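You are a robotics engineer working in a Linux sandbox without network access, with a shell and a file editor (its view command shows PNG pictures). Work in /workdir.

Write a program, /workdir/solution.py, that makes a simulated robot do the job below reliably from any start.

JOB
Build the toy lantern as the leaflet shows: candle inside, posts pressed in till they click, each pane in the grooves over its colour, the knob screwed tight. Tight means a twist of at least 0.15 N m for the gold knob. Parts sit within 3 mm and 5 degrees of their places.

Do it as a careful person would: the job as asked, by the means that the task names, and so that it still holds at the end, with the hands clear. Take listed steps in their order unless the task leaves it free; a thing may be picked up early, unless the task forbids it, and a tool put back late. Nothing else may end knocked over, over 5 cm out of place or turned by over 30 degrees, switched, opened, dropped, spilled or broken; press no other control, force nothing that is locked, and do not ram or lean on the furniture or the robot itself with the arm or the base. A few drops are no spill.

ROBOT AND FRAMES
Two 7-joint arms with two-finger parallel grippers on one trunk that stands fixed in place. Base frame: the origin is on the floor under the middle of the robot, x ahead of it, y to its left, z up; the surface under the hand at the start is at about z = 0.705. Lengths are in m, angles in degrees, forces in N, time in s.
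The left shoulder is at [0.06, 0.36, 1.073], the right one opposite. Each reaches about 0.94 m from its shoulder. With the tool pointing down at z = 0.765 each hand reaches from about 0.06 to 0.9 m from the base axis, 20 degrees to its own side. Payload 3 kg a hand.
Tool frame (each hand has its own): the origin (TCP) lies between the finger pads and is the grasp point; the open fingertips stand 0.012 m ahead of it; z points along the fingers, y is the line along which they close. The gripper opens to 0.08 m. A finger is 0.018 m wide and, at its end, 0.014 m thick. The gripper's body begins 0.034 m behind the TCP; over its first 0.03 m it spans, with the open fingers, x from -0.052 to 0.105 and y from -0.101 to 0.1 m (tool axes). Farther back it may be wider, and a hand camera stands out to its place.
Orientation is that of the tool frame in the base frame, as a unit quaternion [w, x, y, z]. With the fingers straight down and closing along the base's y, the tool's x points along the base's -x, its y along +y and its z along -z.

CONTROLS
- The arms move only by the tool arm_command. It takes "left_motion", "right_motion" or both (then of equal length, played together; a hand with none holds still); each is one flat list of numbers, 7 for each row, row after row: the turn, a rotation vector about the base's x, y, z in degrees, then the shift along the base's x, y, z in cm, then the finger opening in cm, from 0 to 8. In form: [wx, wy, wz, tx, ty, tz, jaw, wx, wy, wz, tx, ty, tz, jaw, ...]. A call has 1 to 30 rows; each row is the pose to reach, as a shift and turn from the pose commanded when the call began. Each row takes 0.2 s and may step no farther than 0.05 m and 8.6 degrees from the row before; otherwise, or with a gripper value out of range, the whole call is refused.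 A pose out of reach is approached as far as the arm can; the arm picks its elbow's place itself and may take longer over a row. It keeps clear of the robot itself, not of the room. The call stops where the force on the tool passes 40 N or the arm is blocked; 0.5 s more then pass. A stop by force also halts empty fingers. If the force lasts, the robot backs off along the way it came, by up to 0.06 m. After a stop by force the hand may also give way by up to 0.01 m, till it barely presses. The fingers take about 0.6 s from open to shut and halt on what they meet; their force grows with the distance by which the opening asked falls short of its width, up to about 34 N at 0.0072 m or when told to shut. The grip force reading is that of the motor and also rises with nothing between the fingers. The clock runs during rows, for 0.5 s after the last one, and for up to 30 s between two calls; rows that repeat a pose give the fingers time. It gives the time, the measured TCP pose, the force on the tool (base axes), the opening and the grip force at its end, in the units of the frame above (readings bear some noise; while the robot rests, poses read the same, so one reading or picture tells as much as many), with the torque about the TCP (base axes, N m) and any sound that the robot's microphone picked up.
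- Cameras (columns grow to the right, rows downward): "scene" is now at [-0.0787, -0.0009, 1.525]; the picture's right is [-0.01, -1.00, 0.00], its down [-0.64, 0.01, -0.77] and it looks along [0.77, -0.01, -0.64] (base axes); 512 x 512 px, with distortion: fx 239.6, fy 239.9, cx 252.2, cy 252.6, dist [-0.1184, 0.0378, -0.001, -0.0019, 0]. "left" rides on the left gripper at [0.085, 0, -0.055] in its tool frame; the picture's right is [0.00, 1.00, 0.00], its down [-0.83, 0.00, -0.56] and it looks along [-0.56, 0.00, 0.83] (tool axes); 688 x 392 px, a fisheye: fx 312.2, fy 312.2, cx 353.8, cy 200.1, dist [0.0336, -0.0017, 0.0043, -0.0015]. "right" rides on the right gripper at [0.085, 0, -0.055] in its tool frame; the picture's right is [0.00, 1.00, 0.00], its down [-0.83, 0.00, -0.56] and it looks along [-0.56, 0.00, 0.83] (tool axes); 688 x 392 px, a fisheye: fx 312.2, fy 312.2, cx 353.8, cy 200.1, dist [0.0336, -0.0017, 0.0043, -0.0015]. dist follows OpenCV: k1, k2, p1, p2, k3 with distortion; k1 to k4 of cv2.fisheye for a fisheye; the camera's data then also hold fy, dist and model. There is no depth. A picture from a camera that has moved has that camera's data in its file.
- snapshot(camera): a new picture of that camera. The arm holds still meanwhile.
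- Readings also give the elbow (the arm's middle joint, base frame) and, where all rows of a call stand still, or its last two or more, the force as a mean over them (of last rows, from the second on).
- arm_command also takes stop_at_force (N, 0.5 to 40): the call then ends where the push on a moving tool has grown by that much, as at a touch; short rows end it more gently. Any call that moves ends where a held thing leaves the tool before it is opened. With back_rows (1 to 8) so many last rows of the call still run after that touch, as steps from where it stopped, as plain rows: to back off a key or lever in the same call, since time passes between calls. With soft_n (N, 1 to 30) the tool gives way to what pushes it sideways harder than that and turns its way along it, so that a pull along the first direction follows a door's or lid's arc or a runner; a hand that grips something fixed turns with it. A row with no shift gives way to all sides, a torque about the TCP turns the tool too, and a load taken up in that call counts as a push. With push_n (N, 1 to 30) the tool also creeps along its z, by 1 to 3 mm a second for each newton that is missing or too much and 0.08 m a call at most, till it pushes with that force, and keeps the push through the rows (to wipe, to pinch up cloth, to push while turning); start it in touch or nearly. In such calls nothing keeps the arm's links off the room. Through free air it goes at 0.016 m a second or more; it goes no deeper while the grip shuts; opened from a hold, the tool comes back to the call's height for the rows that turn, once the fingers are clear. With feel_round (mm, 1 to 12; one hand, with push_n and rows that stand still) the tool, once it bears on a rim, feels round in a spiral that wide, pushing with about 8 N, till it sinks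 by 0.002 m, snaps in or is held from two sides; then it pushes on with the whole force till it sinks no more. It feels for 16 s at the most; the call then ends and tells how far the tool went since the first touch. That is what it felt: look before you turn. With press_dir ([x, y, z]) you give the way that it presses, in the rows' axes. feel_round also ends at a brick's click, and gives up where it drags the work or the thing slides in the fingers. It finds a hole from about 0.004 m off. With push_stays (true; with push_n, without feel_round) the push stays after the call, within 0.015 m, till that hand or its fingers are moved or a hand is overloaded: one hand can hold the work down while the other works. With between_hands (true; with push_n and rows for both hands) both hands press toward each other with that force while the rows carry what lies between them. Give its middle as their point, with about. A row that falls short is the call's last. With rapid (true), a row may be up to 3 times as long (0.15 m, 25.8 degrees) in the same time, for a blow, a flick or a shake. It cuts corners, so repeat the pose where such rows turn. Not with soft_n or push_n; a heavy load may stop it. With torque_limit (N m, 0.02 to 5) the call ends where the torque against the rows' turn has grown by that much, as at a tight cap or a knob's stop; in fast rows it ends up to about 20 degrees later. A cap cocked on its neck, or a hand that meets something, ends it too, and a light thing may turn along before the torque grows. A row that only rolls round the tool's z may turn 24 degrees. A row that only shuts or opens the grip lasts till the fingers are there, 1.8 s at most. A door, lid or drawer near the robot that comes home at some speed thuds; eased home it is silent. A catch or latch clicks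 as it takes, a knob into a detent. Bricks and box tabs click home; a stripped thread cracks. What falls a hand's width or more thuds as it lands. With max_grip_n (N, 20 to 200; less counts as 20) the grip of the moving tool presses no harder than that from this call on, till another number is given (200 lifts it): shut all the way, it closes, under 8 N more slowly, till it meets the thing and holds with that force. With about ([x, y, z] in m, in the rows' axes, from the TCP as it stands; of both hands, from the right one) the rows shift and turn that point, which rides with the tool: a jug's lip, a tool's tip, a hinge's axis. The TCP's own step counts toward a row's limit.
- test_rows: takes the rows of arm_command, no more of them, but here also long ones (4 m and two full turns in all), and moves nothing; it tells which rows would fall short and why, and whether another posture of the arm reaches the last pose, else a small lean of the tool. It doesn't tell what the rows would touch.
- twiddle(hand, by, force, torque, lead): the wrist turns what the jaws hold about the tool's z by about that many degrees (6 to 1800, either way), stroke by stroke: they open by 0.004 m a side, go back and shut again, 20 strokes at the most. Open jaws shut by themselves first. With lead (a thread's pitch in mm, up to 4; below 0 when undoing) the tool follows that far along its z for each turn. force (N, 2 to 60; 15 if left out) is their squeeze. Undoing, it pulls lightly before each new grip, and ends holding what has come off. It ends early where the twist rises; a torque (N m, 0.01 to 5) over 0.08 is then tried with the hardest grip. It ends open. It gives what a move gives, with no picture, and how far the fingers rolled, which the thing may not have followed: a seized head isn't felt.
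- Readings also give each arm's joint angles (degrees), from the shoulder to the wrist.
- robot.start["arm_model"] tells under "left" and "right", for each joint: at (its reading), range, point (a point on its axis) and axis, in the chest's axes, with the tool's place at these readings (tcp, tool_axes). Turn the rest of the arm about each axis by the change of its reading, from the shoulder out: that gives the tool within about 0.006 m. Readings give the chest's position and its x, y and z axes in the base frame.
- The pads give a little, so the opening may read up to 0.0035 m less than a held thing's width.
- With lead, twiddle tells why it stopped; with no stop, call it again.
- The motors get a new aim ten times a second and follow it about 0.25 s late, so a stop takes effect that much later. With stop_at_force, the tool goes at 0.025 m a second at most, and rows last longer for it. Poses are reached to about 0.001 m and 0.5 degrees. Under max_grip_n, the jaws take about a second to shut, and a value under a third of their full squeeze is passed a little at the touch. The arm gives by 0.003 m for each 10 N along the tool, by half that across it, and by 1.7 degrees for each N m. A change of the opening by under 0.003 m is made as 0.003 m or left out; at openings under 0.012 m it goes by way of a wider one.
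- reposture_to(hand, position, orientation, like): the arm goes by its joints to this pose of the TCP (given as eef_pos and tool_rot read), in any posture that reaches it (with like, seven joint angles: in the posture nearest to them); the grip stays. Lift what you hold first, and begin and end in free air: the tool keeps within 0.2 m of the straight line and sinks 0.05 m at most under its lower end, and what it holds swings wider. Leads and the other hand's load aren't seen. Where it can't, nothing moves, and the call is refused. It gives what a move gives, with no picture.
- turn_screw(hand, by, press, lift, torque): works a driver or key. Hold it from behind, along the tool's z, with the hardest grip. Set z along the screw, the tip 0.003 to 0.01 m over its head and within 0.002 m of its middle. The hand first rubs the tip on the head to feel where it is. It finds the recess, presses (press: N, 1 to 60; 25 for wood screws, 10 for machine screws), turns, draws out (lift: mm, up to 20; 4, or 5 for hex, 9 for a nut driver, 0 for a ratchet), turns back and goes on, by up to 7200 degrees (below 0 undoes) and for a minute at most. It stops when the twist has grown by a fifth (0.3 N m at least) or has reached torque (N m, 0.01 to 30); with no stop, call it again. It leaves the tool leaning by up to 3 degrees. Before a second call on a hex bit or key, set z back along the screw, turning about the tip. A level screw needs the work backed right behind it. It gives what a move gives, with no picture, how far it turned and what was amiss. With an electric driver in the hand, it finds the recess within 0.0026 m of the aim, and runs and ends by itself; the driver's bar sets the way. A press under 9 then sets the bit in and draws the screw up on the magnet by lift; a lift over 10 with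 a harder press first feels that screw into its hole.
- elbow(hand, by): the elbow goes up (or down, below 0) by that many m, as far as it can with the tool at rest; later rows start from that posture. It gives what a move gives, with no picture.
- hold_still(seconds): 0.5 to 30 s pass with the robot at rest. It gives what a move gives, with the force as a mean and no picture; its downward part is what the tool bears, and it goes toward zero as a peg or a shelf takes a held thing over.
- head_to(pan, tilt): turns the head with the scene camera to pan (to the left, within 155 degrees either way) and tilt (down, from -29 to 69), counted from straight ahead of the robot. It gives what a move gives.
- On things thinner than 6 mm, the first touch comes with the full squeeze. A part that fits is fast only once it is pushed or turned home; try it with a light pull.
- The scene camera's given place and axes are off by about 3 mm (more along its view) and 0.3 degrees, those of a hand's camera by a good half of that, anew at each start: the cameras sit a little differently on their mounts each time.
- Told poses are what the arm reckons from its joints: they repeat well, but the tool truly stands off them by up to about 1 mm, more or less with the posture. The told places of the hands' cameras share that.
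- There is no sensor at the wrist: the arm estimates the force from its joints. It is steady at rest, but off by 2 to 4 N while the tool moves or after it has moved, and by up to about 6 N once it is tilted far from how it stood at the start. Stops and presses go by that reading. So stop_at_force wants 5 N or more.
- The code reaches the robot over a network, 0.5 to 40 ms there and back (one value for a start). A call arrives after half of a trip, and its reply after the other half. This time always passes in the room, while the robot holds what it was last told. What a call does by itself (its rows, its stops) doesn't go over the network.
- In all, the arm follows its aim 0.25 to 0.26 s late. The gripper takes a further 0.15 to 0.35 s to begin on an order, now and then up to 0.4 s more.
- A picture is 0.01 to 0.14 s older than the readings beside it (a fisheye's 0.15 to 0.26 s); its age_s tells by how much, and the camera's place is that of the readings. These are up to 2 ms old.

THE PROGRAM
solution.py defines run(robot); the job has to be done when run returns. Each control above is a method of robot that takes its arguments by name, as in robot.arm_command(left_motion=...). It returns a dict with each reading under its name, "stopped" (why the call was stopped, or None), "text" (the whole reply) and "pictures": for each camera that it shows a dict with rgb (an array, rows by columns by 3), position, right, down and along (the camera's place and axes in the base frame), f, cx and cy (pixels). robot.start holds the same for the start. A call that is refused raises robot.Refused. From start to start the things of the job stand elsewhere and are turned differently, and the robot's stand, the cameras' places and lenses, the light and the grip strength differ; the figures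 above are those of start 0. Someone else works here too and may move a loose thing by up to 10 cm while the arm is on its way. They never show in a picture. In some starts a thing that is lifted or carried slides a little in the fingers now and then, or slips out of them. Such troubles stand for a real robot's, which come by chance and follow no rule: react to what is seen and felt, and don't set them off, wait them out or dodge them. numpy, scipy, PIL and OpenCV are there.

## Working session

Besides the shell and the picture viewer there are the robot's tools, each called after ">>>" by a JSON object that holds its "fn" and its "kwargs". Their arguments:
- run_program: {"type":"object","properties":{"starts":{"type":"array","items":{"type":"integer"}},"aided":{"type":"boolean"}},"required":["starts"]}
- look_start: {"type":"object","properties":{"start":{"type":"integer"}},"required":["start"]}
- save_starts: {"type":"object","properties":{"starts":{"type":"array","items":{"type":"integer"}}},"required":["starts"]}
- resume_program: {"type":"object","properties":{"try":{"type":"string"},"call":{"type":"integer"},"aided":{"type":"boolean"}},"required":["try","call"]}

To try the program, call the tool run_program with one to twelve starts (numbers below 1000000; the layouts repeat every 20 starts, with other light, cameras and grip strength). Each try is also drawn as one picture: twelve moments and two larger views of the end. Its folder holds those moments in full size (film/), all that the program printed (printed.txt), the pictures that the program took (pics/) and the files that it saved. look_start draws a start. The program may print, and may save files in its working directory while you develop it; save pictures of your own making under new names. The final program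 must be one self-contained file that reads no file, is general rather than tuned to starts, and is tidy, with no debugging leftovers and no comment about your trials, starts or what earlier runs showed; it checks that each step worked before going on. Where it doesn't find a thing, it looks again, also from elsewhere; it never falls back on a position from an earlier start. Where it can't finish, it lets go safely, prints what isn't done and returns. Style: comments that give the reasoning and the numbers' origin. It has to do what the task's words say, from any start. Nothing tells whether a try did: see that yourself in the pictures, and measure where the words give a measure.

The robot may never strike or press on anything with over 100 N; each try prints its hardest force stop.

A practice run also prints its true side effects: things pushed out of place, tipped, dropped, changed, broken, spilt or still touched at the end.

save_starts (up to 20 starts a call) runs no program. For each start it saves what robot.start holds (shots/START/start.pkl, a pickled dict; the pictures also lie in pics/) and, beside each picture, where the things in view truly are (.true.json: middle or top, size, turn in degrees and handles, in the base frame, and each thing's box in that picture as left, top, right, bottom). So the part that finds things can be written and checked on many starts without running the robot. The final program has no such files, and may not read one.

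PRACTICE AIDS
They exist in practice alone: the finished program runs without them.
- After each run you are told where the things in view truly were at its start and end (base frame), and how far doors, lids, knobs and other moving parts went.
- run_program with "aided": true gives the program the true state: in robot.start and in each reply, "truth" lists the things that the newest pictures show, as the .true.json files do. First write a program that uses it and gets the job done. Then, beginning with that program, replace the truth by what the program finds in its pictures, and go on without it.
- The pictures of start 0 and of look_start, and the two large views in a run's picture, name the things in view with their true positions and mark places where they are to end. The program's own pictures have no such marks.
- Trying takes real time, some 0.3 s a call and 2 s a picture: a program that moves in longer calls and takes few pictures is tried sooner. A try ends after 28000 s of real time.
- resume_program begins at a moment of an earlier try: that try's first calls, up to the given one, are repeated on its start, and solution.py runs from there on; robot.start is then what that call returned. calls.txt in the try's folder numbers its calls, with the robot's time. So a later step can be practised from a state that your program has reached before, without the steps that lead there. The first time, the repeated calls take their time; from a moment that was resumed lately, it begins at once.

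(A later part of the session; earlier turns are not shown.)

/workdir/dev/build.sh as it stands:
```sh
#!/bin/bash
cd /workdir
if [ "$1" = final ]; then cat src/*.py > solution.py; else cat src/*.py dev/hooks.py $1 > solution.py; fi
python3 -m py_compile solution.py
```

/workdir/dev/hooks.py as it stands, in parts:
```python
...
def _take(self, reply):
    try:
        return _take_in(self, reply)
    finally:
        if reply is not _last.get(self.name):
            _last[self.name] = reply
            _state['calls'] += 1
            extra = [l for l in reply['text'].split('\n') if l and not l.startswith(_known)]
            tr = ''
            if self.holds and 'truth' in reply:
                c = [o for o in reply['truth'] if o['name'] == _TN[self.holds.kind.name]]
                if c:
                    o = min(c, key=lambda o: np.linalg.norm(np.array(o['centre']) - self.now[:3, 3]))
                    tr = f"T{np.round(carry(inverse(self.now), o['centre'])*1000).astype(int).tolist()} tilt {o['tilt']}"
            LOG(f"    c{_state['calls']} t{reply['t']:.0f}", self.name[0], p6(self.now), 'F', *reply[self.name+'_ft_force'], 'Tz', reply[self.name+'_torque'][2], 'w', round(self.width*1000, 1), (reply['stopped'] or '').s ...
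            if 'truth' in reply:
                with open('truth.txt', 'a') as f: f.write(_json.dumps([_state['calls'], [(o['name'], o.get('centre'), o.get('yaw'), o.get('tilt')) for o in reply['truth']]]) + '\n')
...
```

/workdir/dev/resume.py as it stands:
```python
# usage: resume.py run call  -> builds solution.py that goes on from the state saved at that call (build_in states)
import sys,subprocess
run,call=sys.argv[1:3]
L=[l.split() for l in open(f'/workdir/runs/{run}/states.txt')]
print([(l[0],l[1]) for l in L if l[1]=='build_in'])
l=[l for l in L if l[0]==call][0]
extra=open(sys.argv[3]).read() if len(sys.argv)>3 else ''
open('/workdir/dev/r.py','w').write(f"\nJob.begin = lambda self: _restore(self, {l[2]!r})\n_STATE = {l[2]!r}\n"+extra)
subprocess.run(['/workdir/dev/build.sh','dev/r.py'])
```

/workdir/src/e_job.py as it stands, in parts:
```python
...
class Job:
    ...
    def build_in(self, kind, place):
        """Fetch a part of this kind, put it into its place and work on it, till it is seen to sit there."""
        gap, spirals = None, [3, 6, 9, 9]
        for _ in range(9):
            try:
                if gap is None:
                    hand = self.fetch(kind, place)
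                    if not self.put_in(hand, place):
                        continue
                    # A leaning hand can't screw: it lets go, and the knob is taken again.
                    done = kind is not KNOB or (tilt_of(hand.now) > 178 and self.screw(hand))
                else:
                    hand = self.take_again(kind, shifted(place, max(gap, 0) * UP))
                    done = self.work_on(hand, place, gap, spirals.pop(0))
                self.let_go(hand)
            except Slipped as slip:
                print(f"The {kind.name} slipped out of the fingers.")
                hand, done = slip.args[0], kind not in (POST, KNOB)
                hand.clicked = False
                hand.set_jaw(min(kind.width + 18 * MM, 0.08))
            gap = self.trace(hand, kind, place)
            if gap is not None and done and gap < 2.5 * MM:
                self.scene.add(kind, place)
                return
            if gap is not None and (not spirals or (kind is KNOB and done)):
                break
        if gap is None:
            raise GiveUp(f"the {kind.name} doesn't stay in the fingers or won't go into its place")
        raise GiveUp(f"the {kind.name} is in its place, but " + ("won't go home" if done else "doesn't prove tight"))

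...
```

```bash
cd /workdir && sed -i 's/gap, spirals = None, \[3, 6, 9, 9\]/gap, spirals = None, [3, 6, 9]/' src/e_job.py && sed -i "s/'w', round(self.width\*1000, 1), (reply\['stopped'\]/'w', round(self.width*1000, 1), (reply['stopped']/; s/'E', round(reply\[self.name+'_elbow'\]\[2\]\*100),/'G', reply[self.name+'_grip_force'], 'E', round(reply[self.name+'_elbow'][2]*100),/" dev/hooks.py && cat > dev/x5.py <<'E'
TIGHT = 0.6
_wo = Job.work_on
def _wo2(self, *a):
    global TIGHT
    try: return _wo(self, *a)
    finally: TIGHT = 0.15
Job.work_on = _wo2
E
python3 dev/resume.py 039_start519 373 dev/x5.py >/dev/null; grep -c "'G'" solution.py
```

```text
1
```

>>> {"fn": "resume_program", "kwargs": {"try": "039_start519", "call": 373, "aided": true}}

```text
start 519: the program ran to its end; ended at 837 s after 239 calls; force stops 0; side effects: none; picture: runs/043_start519/film.png
truly, at the start (base frame, m): lantern base middle [0.716, -0.075, 0.72], turned 7.0 degrees; toy candle middle [0.588, -0.059, 0.729], turned 53.0 degrees; red picture pane middle [0.733, -0.251, 0.759], turned -91.0 degrees; yellow picture pane middle [0.673, -0.25, 0.759], turned -91.0 degrees; yellow picture pane middle [0.553, -0.248, 0.759], turned -91.0 degrees; red picture pane middle [0.613, -0.249, 0.759], turned -91.0 degrees; square lantern roof middle [0.584, -0.39, 0.758], turned -91.0 degrees; green lantern bead middle [0.625, 0.319, 0.718], turned -31.0 degrees; round lantern roof middle [0.72, -0.385, 0.724], turned -91.0 degrees; lantern post middle [0.705, 0.33, 0.774], turned -90.0 degrees; lantern post middle [0.705, 0.27, 0.774], turned -90.0 degrees; lantern post middle [0.705, 0.21, 0.774], turned -90.0 degrees; lantern post middle [0.705, 0.15, 0.774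], turned -90.0 degrees; gold knob middle [0.528, 0.176, 0.721], turned 91.0 degrees; tray of lantern panes middle [0.641, -0.329, 0.716], turned -91.0 degrees; tray of lantern posts middle [0.645, 0.24, 0.715], turned -90.0 degrees
truly, at the end (base frame, m): lantern base middle [0.716, -0.08, 0.72], turned -28.0 degrees; red picture pane middle [0.696, -0.116, 0.778], turned 152.0 degrees; yellow picture pane middle [0.679, -0.06, 0.778], turned -118.0 degrees; red picture pane middle [0.735, -0.042, 0.778], turned 152.0 degrees; square lantern roof middle [0.717, -0.08, 0.878], turned -118.0 degrees; green lantern bead middle [0.717, -0.079, 0.879], turned -59.0 degrees; round lantern roof middle [0.717, -0.079, 0.901], turned -125.0 degrees; lantern post middle [0.659, -0.097, 0.777], turned -28.0 degrees; lantern post middle [0.773, -0.062, 0.777], turned -28.0 degrees; lantern post middle [0.698, -0.023, 0.777], turned -118.0 degrees; lantern post middle [0.733, -0.137, 0.777], turned -118.0 degrees; gold knob middle [0.717, -0.08, 0.926], turned 75.0 degrees; tray of lantern panes middle [0.641, -0.329, 0.716], turned -91.0 degrees; tray of lantern posts middle [0.645, 0.24, 0.715], turned -90.0 degrees
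truly, parts that move: left birch drawer slides from 0 (shut) to 304 (open) mm: 0 at the start, 0 to 0 on the way, 0 at the end; top grey drawer slides from 0 (shut) to 296 (open) mm: 0 at the start, 0 to 0 on the way, 0 at the end; middle grey drawer slides from 0 (shut) to 296 (open) mm: 0 at the start, 0 to 0 on the way, 0 at the end
The knob slipped out of the fingers.
The knob is not seen in its place: looking for it.
The lantern is built and its knob is tight.
```

```bash
cd /workdir && grep -v "^    c\|regrip" runs/043_start519/log.txt | cut -c1-120 | sed -n '/> take_again/,$p' | head -60; python3 dev/t33.py 043_ | head -1
```

```text
> take_again knob 
   fit see_lantern [8] [715.8 -70.9 728.4 -0.0 0.0 8.3] d [-0.2 0.4 -0.6 -0.0 0.0 0.4] 0.84
> grip right knob
< grip True 
> work_on right   
> screw right
> trace right knob 
> inspect right knob 
   fit see_lantern [9] [717.6 -77.7 728.7 -0.0 -0.0 8.0] d [0.8 -7.1 -0.3 -0.0 -0.0 -0.3] 0.33
   fit inspect [9] [718.7 -72.3 910.0 0.1 0.2 8.3] d [2.5 -1.9 -4.4 0.1 0.1 -0.0] 0.29
   fit inspect [9] [716.1 -70.8 926.1 -0.0 0.0 8.3] d [0.2 -0.0 4.7 -0.0 0.0 -0.0] 0.13
   fit see_lantern [10] [716.3 -78.6 729.4 0.0 0.0 7.9] d [-0.6 -7.8 0.4 0.0 0.0 -0.4] 0.37
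   fit inspect [10] [717.0 -71.5 906.3 0.0 0.1 8.3] d [1.0 -0.8 -8.2 0.0 0.1 -0.0] 0.48
   fit inspect [10] [716.1 -70.7 925.3 -0.0 0.0 8.3] d [0.3 0.1 3.8 -0.0 0.0 0.0] 0.11
   fit see_lantern [11] [715.5 -73.6 728.9 0.0 -0.0 7.7] d [-0.6 -2.6 -0.1 0.0 -0.0 -0.6] 0.06
   fit inspect [11] [715.9 -70.9 915.1 -0.0 0.0 8.3] d [-0.1 -0.1 0.6 0.0 -0.0 -0.0] 0.04
   fit inspect [11] [715.9 -70.8 921.4 -0.0 0.0 8.3] d [0.0 0.0 0.0 0.0 0.0 0.0] 0.00
< inspect  
> survey 
> find_lantern 
< find_lantern True [715.9 -78.8 729.8 0.0 0.0 -28.2]
> find_parts 
< find_parts False  trays 2
> inspect right knob 
   fit see_lantern [20] [716.1 -79.1 728.9 -0.1 -0.0 -27.7] d [0.3 -0.1 -0.1 -0.1 -0.1 0.5] 0.88
   fit inspect [20] [716.0 -78.9 915.9 -0.1 -0.0 -27.7] d [0.0 -0.3 1.0 0.0 -0.0 0.0] 0.86
< inspect 1.0 
< trace 1.0 
> take_again knob 
   fit see_lantern [21] [716.1 -79.5 728.9 -0.0 0.0 -27.5] d [0.2 -0.4 -0.1 -0.0 0.0 0.2] 0.89
> grip right knob
< grip True 
> work_on right   
> screw right
< screw True 
< work_on True 
> let_go right
> trace right knob 
> inspect right knob 
   fit see_lantern [22] [716.4 -78.8 729.1 0.0 -0.1 -27.7] d [0.0 0.7 0.1 0.1 -0.1 -0.2] 0.81
   fit inspect [22] [715.8 -79.1 915.5 0.1 -0.1 -27.7] d [-0.1 -0.3 0.5 0.0 0.0 0.0] 0.83
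< inspect 0.5 
< trace 0.5 
> clear_away
043_start519 r cw 0.08 ccw 0.04 other 0.06 final 2178 n 34 T end 0.28 (n 3) base turned -36 w 26.6 2168:0.15 2172:0.11 2176:0.28
```

```bash
cd /workdir
dev/build.sh dev/none.py
```

```text
(no output)
```

>>> {"fn": "run_program", "kwargs": {"starts": [520,521,522,523,524,525,526,527,528,529], "aided": true}}

```text
start 520: the program ran to its end; ended at 701 s after 487 calls; force stops 0; side effects: none; picture: runs/044_start520/film.png
truly, at the start (base frame, m): lantern base middle [0.659, 0.052, 0.72], turned 100.0 degrees; toy candle middle [0.543, 0.009, 0.729], turned -113.0 degrees; red picture pane middle [0.682, -0.16, 0.759], turned -90.0 degrees; yellow picture pane middle [0.622, -0.16, 0.759], turned -90.0 degrees; yellow picture pane middle [0.502, -0.16, 0.759], turned -90.0 degrees; red picture pane middle [0.562, -0.16, 0.759], turned -90.0 degrees; square lantern roof middle [0.534, -0.302, 0.758], turned -90.0 degrees; green lantern bead middle [0.579, 0.422, 0.718], turned 60.0 degrees; round lantern roof middle [0.655, -0.268, 0.724], turned 95.0 degrees; lantern post middle [0.65, 0.389, 0.774], turned -94.0 degrees; lantern post middle [0.646, 0.329, 0.774], turned -94.0 degrees; lantern post middle [0.642, 0.27, 0.774], turned -94.0 degrees; lantern post middle [0.638, 0.21, 0.774], turned -94.0 degrees; gold knob middle [0.508, 0.363, 0.721], turned 74.0 degrees; tray of lantern panes middle [0.59, -0.24, 0.716], turned -90.0 degrees; tray of lantern posts middle [0.584, 0.304, 0.715], turned -94.0 degrees
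truly, at the end (base frame, m): lantern base middle [0.662, 0.053, 0.72], turned 100.0 degrees; yellow picture pane middle [0.669, 0.012, 0.778], turned -170.0 degrees; red picture pane middle [0.621, 0.046, 0.778], turned -81.0 degrees; square lantern roof middle [0.662, 0.053, 0.878], turned -80.0 degrees; green lantern bead middle [0.663, 0.053, 0.879], turned 130.0 degrees; round lantern roof middle [0.663, 0.053, 0.901], turned 91.0 degrees; lantern post middle [0.614, 0.088, 0.777], turned 9.0 degrees; lantern post middle [0.628, 0.005, 0.777], turned 9.0 degrees; lantern post middle [0.71, 0.019, 0.777], turned 9.0 degrees; gold knob middle [0.662, 0.053, 0.926], turned 133.0 degrees; tray of lantern posts middle [0.585, 0.304, 0.715], turned -94.0 degrees; tray of lantern panes middle [0.59, -0.24, 0.716], turned -90.0 degrees; glockenspiel mallet middle [0.712, -0.52, 0.713], turned -90.0 degrees
truly, parts that move: left birch drawer slides from 0 (shut) to 304 (open) mm: 0 at the start, 0 to 0 on the way, 0 at the end; middle birch drawer slides from 0 (shut) to 304 (open) mm: 0 at the start, 0 to 0 on the way, 0 at the end; top grey drawer slides from 0 (shut) to 296 (open) mm: 0 at the start, 0 to 0 on the way, 0 at the end
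The lantern is built and its knob is tight.

start 521: the program ran to its end; ended at 910 s after 604 calls; force stops 0; side effects: none; picture: runs/044_start521/film.png
truly, at the start (base frame, m): lantern base middle [0.699, -0.13, 0.72], turned -23.0 degrees; toy candle middle [0.508, -0.056, 0.729], turned 108.0 degrees; red picture pane middle [0.732, -0.36, 0.759], turned -90.0 degrees; yellow picture pane middle [0.672, -0.36, 0.759], turned -90.0 degrees; yellow picture pane middle [0.552, -0.36, 0.759], turned -90.0 degrees; red picture pane middle [0.612, -0.36, 0.759], turned -90.0 degrees; square lantern roof middle [0.584, -0.502, 0.758], turned -90.0 degrees; green lantern bead middle [0.535, -0.122, 0.713], turned -80.0 degrees; round lantern roof middle [0.715, -0.469, 0.724], turned -134.0 degrees; lantern post middle [0.705, 0.23, 0.774], turned -90.0 degrees; lantern post middle [0.705, 0.17, 0.774], turned -90.0 degrees; lantern post middle [0.705, 0.11, 0.774], turned -90.0 degrees; lantern post middle [0.705, 0.05, 0.774], turned -90.0 degrees; gold knob middle [0.614, 0.065, 0.721], turned -3.0 degrees; tray of lantern posts middle [0.645, 0.14, 0.715], turned -90.0 degrees; tray of lantern panes middle [0.64, -0.44, 0.716], turned -90.0 degrees
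truly, at the end (base frame, m): lantern base middle [0.699, -0.129, 0.72], turned -22.0 degrees; toy candle middle [0.7, -0.129, 0.753], turned 57.0 degrees; red picture pane middle [0.683, -0.168, 0.778], turned 158.0 degrees; yellow picture pane middle [0.738, -0.145, 0.778], turned -112.0 degrees; yellow picture pane middle [0.66, -0.113, 0.778], turned -112.0 degrees; red picture pane middle [0.715, -0.09, 0.778], turned 158.0 degrees; square lantern roof middle [0.699, -0.129, 0.878], turned -21.0 degrees; green lantern bead middle [0.699, -0.129, 0.879], turned -85.0 degrees; round lantern roof middle [0.699, -0.129, 0.901], turned -135.0 degrees; lantern post middle [0.754, -0.106, 0.777], turned -22.0 degrees; lantern post middle [0.676, -0.075, 0.777], turned -112.0 degrees; lantern post middle [0.722, -0.184, 0.777], turned -112.0 degrees; lantern post middle [0.644, -0.153, 0.777], turned -112.0 degrees; gold knob middle [0.699, -0.129, 0.926], turned 144.0 degrees; tray of lantern panes middle [0.64, -0.44, 0.716], turned -90.0 degrees
truly, parts that move: left birch drawer slides from 0 (shut) to 304 (open) mm: 0 at the start, 0 to 0 on the way, 0 at the end; top grey drawer slides from 0 (shut) to 296 (open) mm: 0 at the start, 0 to 0 on the way, 0 at the end; middle birch drawer slides from 0 (shut) to 304 (open) mm: 0 at the start, 0 to 0 on the way, 0 at the end
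Looking for the candle again.
The post is put back.
Looking for the post again.
Looking for the post again.
The lantern is built and its knob is tight.

start 522: the program ran to its end; ended at 688 s after 484 calls; force stops 0; side effects: none; picture: runs/044_start522/film.png
truly, at the start (base frame, m): lantern base middle [0.573, -0.07, 0.72], turned 92.0 degrees; toy candle middle [0.449, -0.178, 0.729], turned 127.0 degrees; red picture pane middle [0.634, -0.308, 0.759], turned -91.0 degrees; yellow picture pane middle [0.574, -0.306, 0.759], turned -91.0 degrees; yellow picture pane middle [0.454, -0.304, 0.759], turned -91.0 degrees; red picture pane middle [0.514, -0.305, 0.759], turned -91.0 degrees; square lantern roof middle [0.484, -0.447, 0.758], turned -91.0 degrees; green lantern bead middle [0.379, 0.085, 0.713], turned -78.0 degrees; round lantern roof middle [0.623, -0.474, 0.724], turned 40.0 degrees; lantern post middle [0.61, 0.262, 0.774], turned -86.0 degrees; lantern post middle [0.613, 0.202, 0.774], turned -86.0 degrees; lantern post middle [0.617, 0.142, 0.774], turned -86.0 degrees; lantern post middle [0.621, 0.082, 0.774], turned -86.0 degrees; gold knob middle [0.539, 0.251, 0.721], turned -130.0 degrees; tray of lantern posts middle [0.555, 0.168, 0.715], turned -86.0 degrees; tray of lantern panes middle [0.541, -0.386, 0.716], turned -91.0 degrees
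truly, at the end (base frame, m): lantern base middle [0.573, -0.071, 0.72], turned 87.0 degrees; red picture pane middle [0.531, -0.069, 0.778], turned -93.0 degrees; yellow picture pane middle [0.571, -0.113, 0.778], turned 178.0 degrees; square lantern roof middle [0.574, -0.071, 0.878], turned -92.0 degrees; round lantern roof middle [0.574, -0.07, 0.901], turned 37.0 degrees; lantern post middle [0.613, -0.115, 0.777], turned -3.0 degrees; lantern post middle [0.533, -0.028, 0.777], turned -2.0 degrees; lantern post middle [0.529, -0.111, 0.777], turned -92.0 degrees; gold knob middle [0.574, -0.071, 0.926], turned -82.0 degrees; tray of lantern panes middle [0.54, -0.386, 0.716], turned -91.0 degrees; tray of lantern posts middle [0.555, 0.168, 0.715], turned -86.0 degrees; blue cylinder block middle [0.758, -0.393, 0.724], turned -73.0 degrees; green hexagon block middle [0.758, -0.499, 0.724], turned -39.0 degrees; yellow triangle block middle [0.785, -0.443, 0.724], turned -56.0 degrees; middle birch drawer middle [0.531, -0.478, 0.591], slid to 0.0 (shut 0.0, open 0.304); blue stacking ring middle [0.735, -0.27, 0.714], turned -90.0 degrees
truly, parts that move: left birch drawer slides from 0 (shut) to 304 (open) mm: 0 at the start, 0 to 0 on the way, 0 at the end; top grey drawer slides from 0 (shut) to 296 (open) mm: 0 at the start, 0 to 0 on the way, 0 at the end; middle birch drawer slides from 0 (shut) to 304 (open) mm: 0 at the start, 0 to 0 on the way, 0 at the end
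The lantern is built and its knob is tight.

start 523: the program ran to its end; ended at 679 s after 491 calls; force stops 0; side effects: none; picture: runs/044_start523/film.png
truly, at the start (base frame, m): lantern base middle [0.503, 0.067, 0.72], turned -175.0 degrees; toy candle middle [0.49, 0.554, 0.729], turned 132.0 degrees; red picture pane middle [0.532, -0.16, 0.759], turned -90.0 degrees; yellow picture pane middle [0.472, -0.16, 0.759], turned -90.0 degrees; yellow picture pane middle [0.352, -0.16, 0.759], turned -90.0 degrees; red picture pane middle [0.412, -0.16, 0.759], turned -90.0 degrees; square lantern roof middle [0.384, -0.302, 0.758], turned -90.0 degrees; green lantern bead middle [0.319, 0.538, 0.713], turned 21.0 degrees; round lantern roof middle [0.52, -0.295, 0.724], turned -90.0 degrees; lantern post middle [0.505, 0.43, 0.774], turned -90.0 degrees; lantern post middle [0.505, 0.37, 0.774], turned -90.0 degrees; lantern post middle [0.505, 0.31, 0.774], turned -90.0 degrees; lantern post middle [0.505, 0.25, 0.774], turned -90.0 degrees; gold knob middle [0.286, 0.226, 0.716], turned 52.0 degrees; blue stacking ring middle [0.635, -0.12, 0.714], turned -90.0 degrees; red cube block middle [0.68, -0.19, 0.721], turned -90.0 degrees
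truly, at the end (base frame, m): lantern base middle [0.503, 0.066, 0.72], turned -177.0 degrees; red picture pane middle [0.505, 0.024, 0.778], turned -177.0 degrees; yellow picture pane middle [0.461, 0.063, 0.778], turned -87.0 degrees; square lantern roof middle [0.503, 0.066, 0.878], turned -87.0 degrees; green lantern bead middle [0.503, 0.066, 0.879], turned 82.0 degrees; round lantern roof middle [0.503, 0.066, 0.901], turned -95.0 degrees; lantern post middle [0.463, 0.022, 0.777], turned 3.0 degrees; lantern post middle [0.547, 0.026, 0.777], turned 3.0 degrees; lantern post middle [0.459, 0.106, 0.777], turned -87.0 degrees; gold knob middle [0.503, 0.066, 0.926], turned 75.0 degrees; tray of lantern posts middle [0.445, 0.34, 0.715], turned -90.0 degrees; glockenspiel mallet middle [0.562, -0.52, 0.713], turned -90.0 degrees; green hexagon block middle [0.658, -0.349, 0.724], turned -39.0 degrees; tray of lantern panes middle [0.441, -0.24, 0.716], turned -90.0 degrees; toy glockenspiel middle [0.65, -0.52, 0.718], turned -90.0 degrees; yellow triangle block middle [0.685, -0.293, 0.724], turned -56.0 degrees
truly, parts that move: shape sorter lid turns from 0 (shut) to 115 (open) degrees: -0 at the start, -0 to -0 on the way, -0 at the end; left birch drawer slides from 0 (shut) to 304 (open) mm: 0 at the start, 0 to 0 on the way, 0 at the end; top grey drawer slides from 0 (shut) to 296 (open) mm: 0 at the start, 0 to 0 on the way, 0 at the end; middle birch drawer slides from 0 (shut) to 304 (open) mm: 0 at the start, 0 to 0 on the way, 0 at the end
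The lantern is built and its knob is tight.

start 524: the program ran to its end; ended at 1454 s after 994 calls; force stops 0; side effects: lantern knob on the floor; picture: runs/044_start524/film.png
truly, at the start (base frame, m): lantern base middle [0.661, -0.03, 0.72], turned 102.0 degrees; toy candle middle [0.582, 0.346, 0.734], turned -83.0 degrees; red picture pane middle [0.682, -0.26, 0.759], turned -90.0 degrees; yellow picture pane middle [0.622, -0.26, 0.759], turned -90.0 degrees; yellow picture pane middle [0.502, -0.26, 0.759], turned -90.0 degrees; red picture pane middle [0.562, -0.26, 0.759], turned -90.0 degrees; square lantern roof middle [0.534, -0.402, 0.758], turned -90.0 degrees; green lantern bead middle [0.507, 0.451, 0.713], turned 124.0 degrees; round lantern roof middle [0.676, -0.373, 0.724], turned -42.0 degrees; lantern post middle [0.665, 0.315, 0.774], turned -88.0 degrees; lantern post middle [0.667, 0.255, 0.774], turned -88.0 degrees; lantern post middle [0.669, 0.195, 0.774], turned -88.0 degrees; lantern post middle [0.671, 0.135, 0.774], turned -88.0 degrees; gold knob middle [0.462, 0.0, 0.716], turned 81.0 degrees; tray of lantern panes middle [0.59, -0.34, 0.716], turned -90.0 degrees; tray of lantern posts middle [0.608, 0.223, 0.715], turned -88.0 degrees
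truly, at the end (base frame, m): lantern base middle [0.662, -0.031, 0.72], turned 100.0 degrees; yellow picture pane middle [0.67, -0.072, 0.778], turned -170.0 degrees; yellow picture pane middle [0.655, 0.01, 0.778], turned -170.0 degrees; red picture pane middle [0.621, -0.038, 0.778], turned -80.0 degrees; square lantern roof middle [0.662, -0.031, 0.878], turned -80.0 degrees; green lantern bead middle [0.663, -0.031, 0.879], turned 136.0 degrees; round lantern roof middle [0.662, -0.031, 0.901], turned -42.0 degrees; lantern post middle [0.613, 0.003, 0.777], turned 10.0 degrees; lantern post middle [0.628, -0.079, 0.777], turned 10.0 degrees; lantern post middle [0.71, -0.065, 0.777], turned 10.0 degrees; lantern post middle [0.696, 0.018, 0.777], turned -80.0 degrees; gold knob middle [0.308, 0.023, 0.014], turned -162.0 degrees; tray of lantern panes middle [0.59, -0.34, 0.716], turned -90.0 degrees; tray of lantern posts middle [0.608, 0.223, 0.715], turned -88.0 degrees; middle birch drawer middle [0.581, -0.428, 0.591], slid to 0.0 (shut 0.0, open 0.304)
truly, parts that move: top grey drawer slides from 0 (shut) to 296 (open) mm: 0 at the start, 0 to 0 on the way, 0 at the end; left birch drawer slides from 0 (shut) to 304 (open) mm: 0 at the start, 0 to 0 on the way, 0 at the end; middle birch drawer slides from 0 (shut) to 304 (open) mm: 0 at the start, 0 to 0 on the way, 0 at the end
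Looking for the bead again.
The knob slipped out of the fingers.
The knob is not seen in its place: looking for it.
Looking for the knob again.
Looking for the knob again.
Looking for the knob again.
There is no room to grip the knob: it is drawn clear.
Looking for the knob again.
The knob slipped out of the fingers.
The knob is not seen in its place: looking for it.
Looking for the knob again.
Looking for the knob again.
Looking for the knob again.
Looking for the knob again.
Looking for the knob again.
Looking for the knob again.
Looking for the knob again.
Looking for the knob again.
Looking for the knob again.
Looking for the knob again.
Looking for the knob again.
Looking for the knob again.
Not finished: no knob could be found and picked up. Not built in: knob.

start 525: the program ran to its end; ended at 674 s after 486 calls; force stops 0; side effects: none; picture: runs/044_start525/film.png
truly, at the start (base frame, m): lantern base middle [0.568, -0.129, 0.72], turned -128.0 degrees; toy candle middle [0.39, 0.248, 0.729], turned -144.0 degrees; red picture pane middle [0.632, -0.31, 0.759], turned -90.0 degrees; yellow picture pane middle [0.572, -0.31, 0.759], turned -90.0 degrees; yellow picture pane middle [0.452, -0.31, 0.759], turned -90.0 degrees; red picture pane middle [0.512, -0.31, 0.759], turned -90.0 degrees; square lantern roof middle [0.484, -0.452, 0.758], turned -90.0 degrees; green lantern bead middle [0.434, -0.062, 0.713], turned 51.0 degrees; round lantern roof middle [0.605, -0.415, 0.724], turned 98.0 degrees; lantern post middle [0.615, 0.261, 0.774], turned -91.0 degrees; lantern post middle [0.613, 0.201, 0.774], turned -91.0 degrees; lantern post middle [0.612, 0.141, 0.774], turned -91.0 degrees; lantern post middle [0.61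, 0.081, 0.774], turned -91.0 degrees; gold knob middle [0.386, 0.133, 0.716], turned -147.0 degrees; tray of lantern panes middle [0.54, -0.39, 0.716], turned -90.0 degrees; tray of lantern posts middle [0.552, 0.172, 0.715], turned -91.0 degrees
truly, at the end (base frame, m): lantern base middle [0.57, -0.13, 0.72], turned -128.0 degrees; red picture pane middle [0.537, -0.105, 0.778], turned -128.0 degrees; yellow picture pane middle [0.545, -0.163, 0.778], turned 142.0 degrees; square lantern roof middle [0.571, -0.13, 0.878], turned -38.0 degrees; round lantern roof middle [0.572, -0.13, 0.901], turned 88.0 degrees; lantern post middle [0.577, -0.189, 0.777], turned -38.0 degrees; lantern post middle [0.563, -0.071, 0.777], turned -38.0 degrees; lantern post middle [0.511, -0.137, 0.777], turned -128.0 degrees; gold knob middle [0.571, -0.13, 0.926], turned -123.0 degrees; tray of lantern panes middle [0.541, -0.39, 0.716], turned -90.0 degrees; tray of lantern posts middle [0.552, 0.172, 0.715], turned -91.0 degrees; blue cylinder block middle [0.758, -0.393, 0.724], turned -73.0 degrees; green hexagon block middle [0.758, -0.499, 0.724], turned -39.0 degrees; yellow triangle block middle [0.785, -0.443, 0.724], turned -56.0 degrees; blue stacking ring middle [0.735, -0.27, 0.714], turned -90.0 degrees; middle birch drawer middle [0.531, -0.478, 0.591], slid to 0.0 (shut 0.0, open 0.304)
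truly, parts that move: left birch drawer slides from 0 (shut) to 304 (open) mm: 0 at the start, 0 to 0 on the way, 0 at the end; top grey drawer slides from 0 (shut) to 296 (open) mm: 0 at the start, 0 to 0 on the way, 0 at the end; middle birch drawer slides from 0 (shut) to 304 (open) mm: 0 at the start, 0 to 0 on the way, 0 at the end
The lantern is built and its knob is tight.

start 526: the program ran to its end; ended at 707 s after 484 calls; force stops 0; side effects: none; picture: runs/044_start526/film.png
truly, at the start (base frame, m): lantern base middle [0.638, 0.016, 0.72], turned 67.0 degrees; toy candle middle [0.482, 0.009, 0.729], turned -101.0 degrees; red picture pane middle [0.682, -0.16, 0.759], turned -90.0 degrees; yellow picture pane middle [0.622, -0.16, 0.759], turned -90.0 degrees; yellow picture pane middle [0.502, -0.16, 0.759], turned -90.0 degrees; red picture pane middle [0.562, -0.16, 0.759], turned -90.0 degrees; square lantern roof middle [0.534, -0.302, 0.758], turned -90.0 degrees; green lantern bead middle [0.475, 0.549, 0.713], turned 64.0 degrees; round lantern roof middle [0.67, -0.295, 0.724], turned -90.0 degrees; lantern post middle [0.657, 0.421, 0.774], turned -92.0 degrees; lantern post middle [0.656, 0.361, 0.774], turned -92.0 degrees; lantern post middle [0.654, 0.301, 0.774], turned -92.0 degrees; lantern post middle [0.652, 0.241, 0.774], turned -92.0 degrees; gold knob middle [0.596, 0.398, 0.721], turned -124.0 degrees; tray of lantern panes middle [0.59, -0.24, 0.716], turned -90.0 degrees; tray of lantern posts middle [0.595, 0.333, 0.715], turned -92.0 degrees
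truly, at the end (base frame, m): lantern base middle [0.638, 0.014, 0.72], turned 69.0 degrees; red picture pane middle [0.599, 0.029, 0.778], turned -110.0 degrees; yellow picture pane middle [0.623, -0.025, 0.778], turned 160.0 degrees; square lantern roof middle [0.638, 0.014, 0.878], turned -20.0 degrees; green lantern bead middle [0.639, 0.014, 0.879], turned 73.0 degrees; round lantern roof middle [0.638, 0.014, 0.901], turned -87.0 degrees; lantern post middle [0.663, -0.04, 0.777], turned -20.0 degrees; lantern post middle [0.614, 0.068, 0.777], turned -21.0 degrees; lantern post middle [0.584, -0.01, 0.777], turned -111.0 degrees; gold knob middle [0.638, 0.014, 0.926], turned -82.0 degrees; tray of lantern posts middle [0.595, 0.333, 0.715], turned -92.0 degrees; tray of lantern panes middle [0.591, -0.24, 0.716], turned -90.0 degrees; glockenspiel mallet middle [0.712, -0.52, 0.713], turned -90.0 degrees
truly, parts that move: left birch drawer slides from 0 (shut) to 304 (open) mm: 0 at the start, 0 to 0 on the way, 0 at the end; top grey drawer slides from 0 (shut) to 296 (open) mm: 0 at the start, 0 to 0 on the way, 0 at the end; middle birch drawer slides from 0 (shut) to 304 (open) mm: 0 at the start, 0 to 0 on the way, 0 at the end
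The lantern is built and its knob is tight.

start 527: the program ran to its end; ended at 697 s after 492 calls; force stops 0; side effects: none; picture: runs/044_start527/film.png
truly, at the start (base frame, m): lantern base middle [0.524, -0.076, 0.72], turned -127.0 degrees; toy candle middle [0.438, 0.221, 0.734], turned 108.0 degrees; red picture pane middle [0.582, -0.31, 0.759], turned -90.0 degrees; yellow picture pane middle [0.522, -0.31, 0.759], turned -90.0 degrees; yellow picture pane middle [0.402, -0.31, 0.759], turned -90.0 degrees; red picture pane middle [0.462, -0.31, 0.759], turned -90.0 degrees; square lantern roof middle [0.434, -0.452, 0.758], turned -90.0 degrees; green lantern bead middle [0.389, 0.152, 0.718], turned 95.0 degrees; round lantern roof middle [0.355, -0.2, 0.719], turned -165.0 degrees; lantern post middle [0.555, 0.28, 0.774], turned -90.0 degrees; lantern post middle [0.555, 0.22, 0.774], turned -90.0 degrees; lantern post middle [0.555, 0.16, 0.774], turned -90.0 degrees; lantern post middle [0.555, 0.1, 0.774], turned -90.0 degrees; gold knob middle [0.371, -0.012, 0.716], turned -50.0 degrees; tray of lantern panes middle [0.49, -0.39, 0.716], turned -90.0 degrees; blue cylinder block middle [0.708, -0.393, 0.724], turned -73.0 degrees
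truly, at the end (base frame, m): lantern base middle [0.527, -0.076, 0.72], turned -128.0 degrees; red picture pane middle [0.56, -0.101, 0.778], turned -128.0 degrees; yellow picture pane middle [0.501, -0.108, 0.778], turned 142.0 degrees; red picture pane middle [0.494, -0.049, 0.778], turned -128.0 degrees; square lantern roof middle [0.527, -0.076, 0.878], turned -38.0 degrees; round lantern roof middle [0.527, -0.076, 0.901], turned 178.0 degrees; lantern post middle [0.534, -0.134, 0.777], turned -38.0 degrees; lantern post middle [0.586, -0.068, 0.777], turned -38.0 degrees; lantern post middle [0.52, -0.017, 0.777], turned -38.0 degrees; lantern post middle [0.468, -0.083, 0.777], turned -128.0 degrees; gold knob middle [0.527, -0.076, 0.926], turned 22.0 degrees; tray of lantern panes middle [0.49, -0.39, 0.716], turned -90.0 degrees; blue cylinder block middle [0.708, -0.393, 0.724], turned -73.0 degrees; tray of lantern posts middle [0.496, 0.19, 0.715], turned -90.0 degrees; green hexagon block middle [0.708, -0.499, 0.724], turned -39.0 degrees; yellow triangle block middle [0.735, -0.443, 0.724], turned -56.0 degrees
truly, parts that move: shape sorter lid turns from 0 (shut) to 115 (open) degrees: -0 at the start, -0 to -0 on the way, -0 at the end; left birch drawer slides from 0 (shut) to 304 (open) mm: 0 at the start, 0 to 0 on the way, 0 at the end; top grey drawer slides from 0 (shut) to 296 (open) mm: 0 at the start, 0 to 0 on the way, 0 at the end; middle birch drawer slides from 0 (shut) to 304 (open) mm: 0 at the start, 0 to 0 on the way, 0 at the end
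The lantern is built and its knob is tight.

start 528: the program ran to its end; ended at 680 s after 475 calls; force stops 0; side effects: none; picture: runs/044_start528/film.png
truly, at the start (base frame, m): lantern base middle [0.603, -0.046, 0.72], turned 29.0 degrees; toy candle middle [0.513, 0.317, 0.734], turned 29.0 degrees; red picture pane middle [0.632, -0.26, 0.759], turned -90.0 degrees; yellow picture pane middle [0.572, -0.26, 0.759], turned -90.0 degrees; yellow picture pane middle [0.452, -0.26, 0.759], turned -90.0 degrees; red picture pane middle [0.512, -0.26, 0.759], turned -90.0 degrees; square lantern roof middle [0.484, -0.402, 0.758], turned -90.0 degrees; green lantern bead middle [0.451, -0.047, 0.713], turned -166.0 degrees; round lantern roof middle [0.62, -0.395, 0.724], turned -90.0 degrees; lantern post middle [0.605, 0.33, 0.774], turned -90.0 degrees; lantern post middle [0.605, 0.27, 0.774], turned -90.0 degrees; lantern post middle [0.605, 0.21, 0.774], turned -90.0 degrees; lantern post middle [0.605, 0.15, 0.774], turned -90.0 degrees; gold knob middle [0.55, 0.42, 0.716], turned 53.0 degrees; tray of lantern panes middle [0.54, -0.34, 0.716], turned -90.0 degrees; tray of lantern posts middle [0.545, 0.24, 0.715], turned -90.0 degrees
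truly, at the end (base frame, m): lantern base middle [0.603, -0.044, 0.72], turned 27.0 degrees; red picture pane middle [0.583, -0.007, 0.778], turned -153.0 degrees; yellow picture pane middle [0.566, -0.063, 0.778], turned 118.0 degrees; red picture pane middle [0.622, -0.081, 0.778], turned -153.0 degrees; square lantern roof middle [0.603, -0.044, 0.878], turned -62.0 degrees; green lantern bead middle [0.603, -0.044, 0.879], turned -168.0 degrees; round lantern roof middle [0.602, -0.044, 0.901], turned -84.0 degrees; lantern post middle [0.585, -0.1, 0.777], turned -62.0 degrees; lantern post middle [0.659, -0.062, 0.777], turned -62.0 degrees; lantern post middle [0.621, 0.013, 0.777], turned -63.0 degrees; lantern post middle [0.546, -0.026, 0.777], turned -152.0 degrees; gold knob middle [0.603, -0.044, 0.926], turned 160.0 degrees; tray of lantern panes middle [0.539, -0.34, 0.716], turned -90.0 degrees; tray of lantern posts middle [0.545, 0.24, 0.715], turned -90.0 degrees; green hexagon block middle [0.758, -0.449, 0.724], turned -39.0 degrees; blue cylinder block middle [0.758, -0.343, 0.724], turned -73.0 degrees
truly, parts that move: left birch drawer slides from 0 (shut) to 304 (open) mm: 0 at the start, 0 to 0 on the way, 0 at the end; top grey drawer slides from 0 (shut) to 296 (open) mm: 0 at the start, 0 to 0 on the way, 0 at the end; middle birch drawer slides from 0 (shut) to 304 (open) mm: 0 at the start, 0 to 0 on the way, 0 at the end
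The lantern is built and its knob is tight.

start 529: the program ran to its end; ended at 755 s after 511 calls; force stops 0; side effects: none; picture: runs/044_start529/film.png
truly, at the start (base frame, m): lantern base middle [0.49, 0.024, 0.72], turned 158.0 degrees; toy candle middle [0.366, 0.077, 0.729], turned -43.0 degrees; red picture pane middle [0.581, -0.201, 0.759], turned -91.0 degrees; yellow picture pane middle [0.521, -0.2, 0.759], turned -91.0 degrees; yellow picture pane middle [0.401, -0.198, 0.759], turned -91.0 degrees; red picture pane middle [0.461, -0.199, 0.759], turned -91.0 degrees; square lantern roof middle [0.432, -0.341, 0.758], turned -91.0 degrees; green lantern bead middle [0.344, 0.188, 0.713], turned -86.0 degrees; round lantern roof middle [0.552, -0.387, 0.724], turned 0.0 degrees; lantern post middle [0.555, 0.38, 0.774], turned -90.0 degrees; lantern post middle [0.555, 0.32, 0.774], turned -90.0 degrees; lantern post middle [0.555, 0.26, 0.774], turned -90.0 degrees; lantern post middle [0.555, 0.2, 0.774], turned -90.0 degrees; gold knob middle [0.4, 0.261, 0.721], turned 133.0 degrees; lantern leaflet middle [0.762, 0.169, 0.838], turned -85.0 degrees; tray of lantern posts middle [0.495, 0.29, 0.715], turned -90.0 degrees
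truly, at the end (base frame, m): lantern base middle [0.492, 0.025, 0.72], turned 152.0 degrees; yellow picture pane middle [0.455, 0.045, 0.778], turned -117.0 degrees; yellow picture pane middle [0.529, 0.005, 0.778], turned -118.0 degrees; red picture pane middle [0.473, -0.012, 0.778], turned 152.0 degrees; square lantern roof middle [0.492, 0.026, 0.878], turned -28.0 degrees; green lantern bead middle [0.491, 0.027, 0.879], turned -109.0 degrees; round lantern roof middle [0.491, 0.027, 0.901], turned -4.0 degrees; lantern post middle [0.436, 0.007, 0.777], turned -27.0 degrees; lantern post middle [0.51, -0.032, 0.777], turned -27.0 degrees; lantern post middle [0.549, 0.043, 0.777], turned -27.0 degrees; lantern post middle [0.474, 0.082, 0.777], turned -117.0 degrees; gold knob middle [0.492, 0.026, 0.926], turned 155.0 degrees; tray of lantern posts middle [0.495, 0.29, 0.715], turned -90.0 degrees; tray of lantern panes middle [0.488, -0.279, 0.716], turned -91.0 degrees; green hexagon block middle [0.708, -0.399, 0.724], turned -39.0 degrees; glockenspiel mallet middle [0.612, -0.57, 0.713], turned -90.0 degrees
truly, parts that move: left birch drawer slides from 0 (shut) to 304 (open) mm: 0 at the start, 0 to 0 on the way, 0 at the end; top grey drawer slides from 0 (shut) to 296 (open) mm: 0 at the start, 0 to 0 on the way, 0 at the end; middle birch drawer slides from 0 (shut) to 304 (open) mm: 0 at the start, 0 to 0 on the way, 0 at the end
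Looking for the knob again.
The lantern is built and its knob is tight.
```

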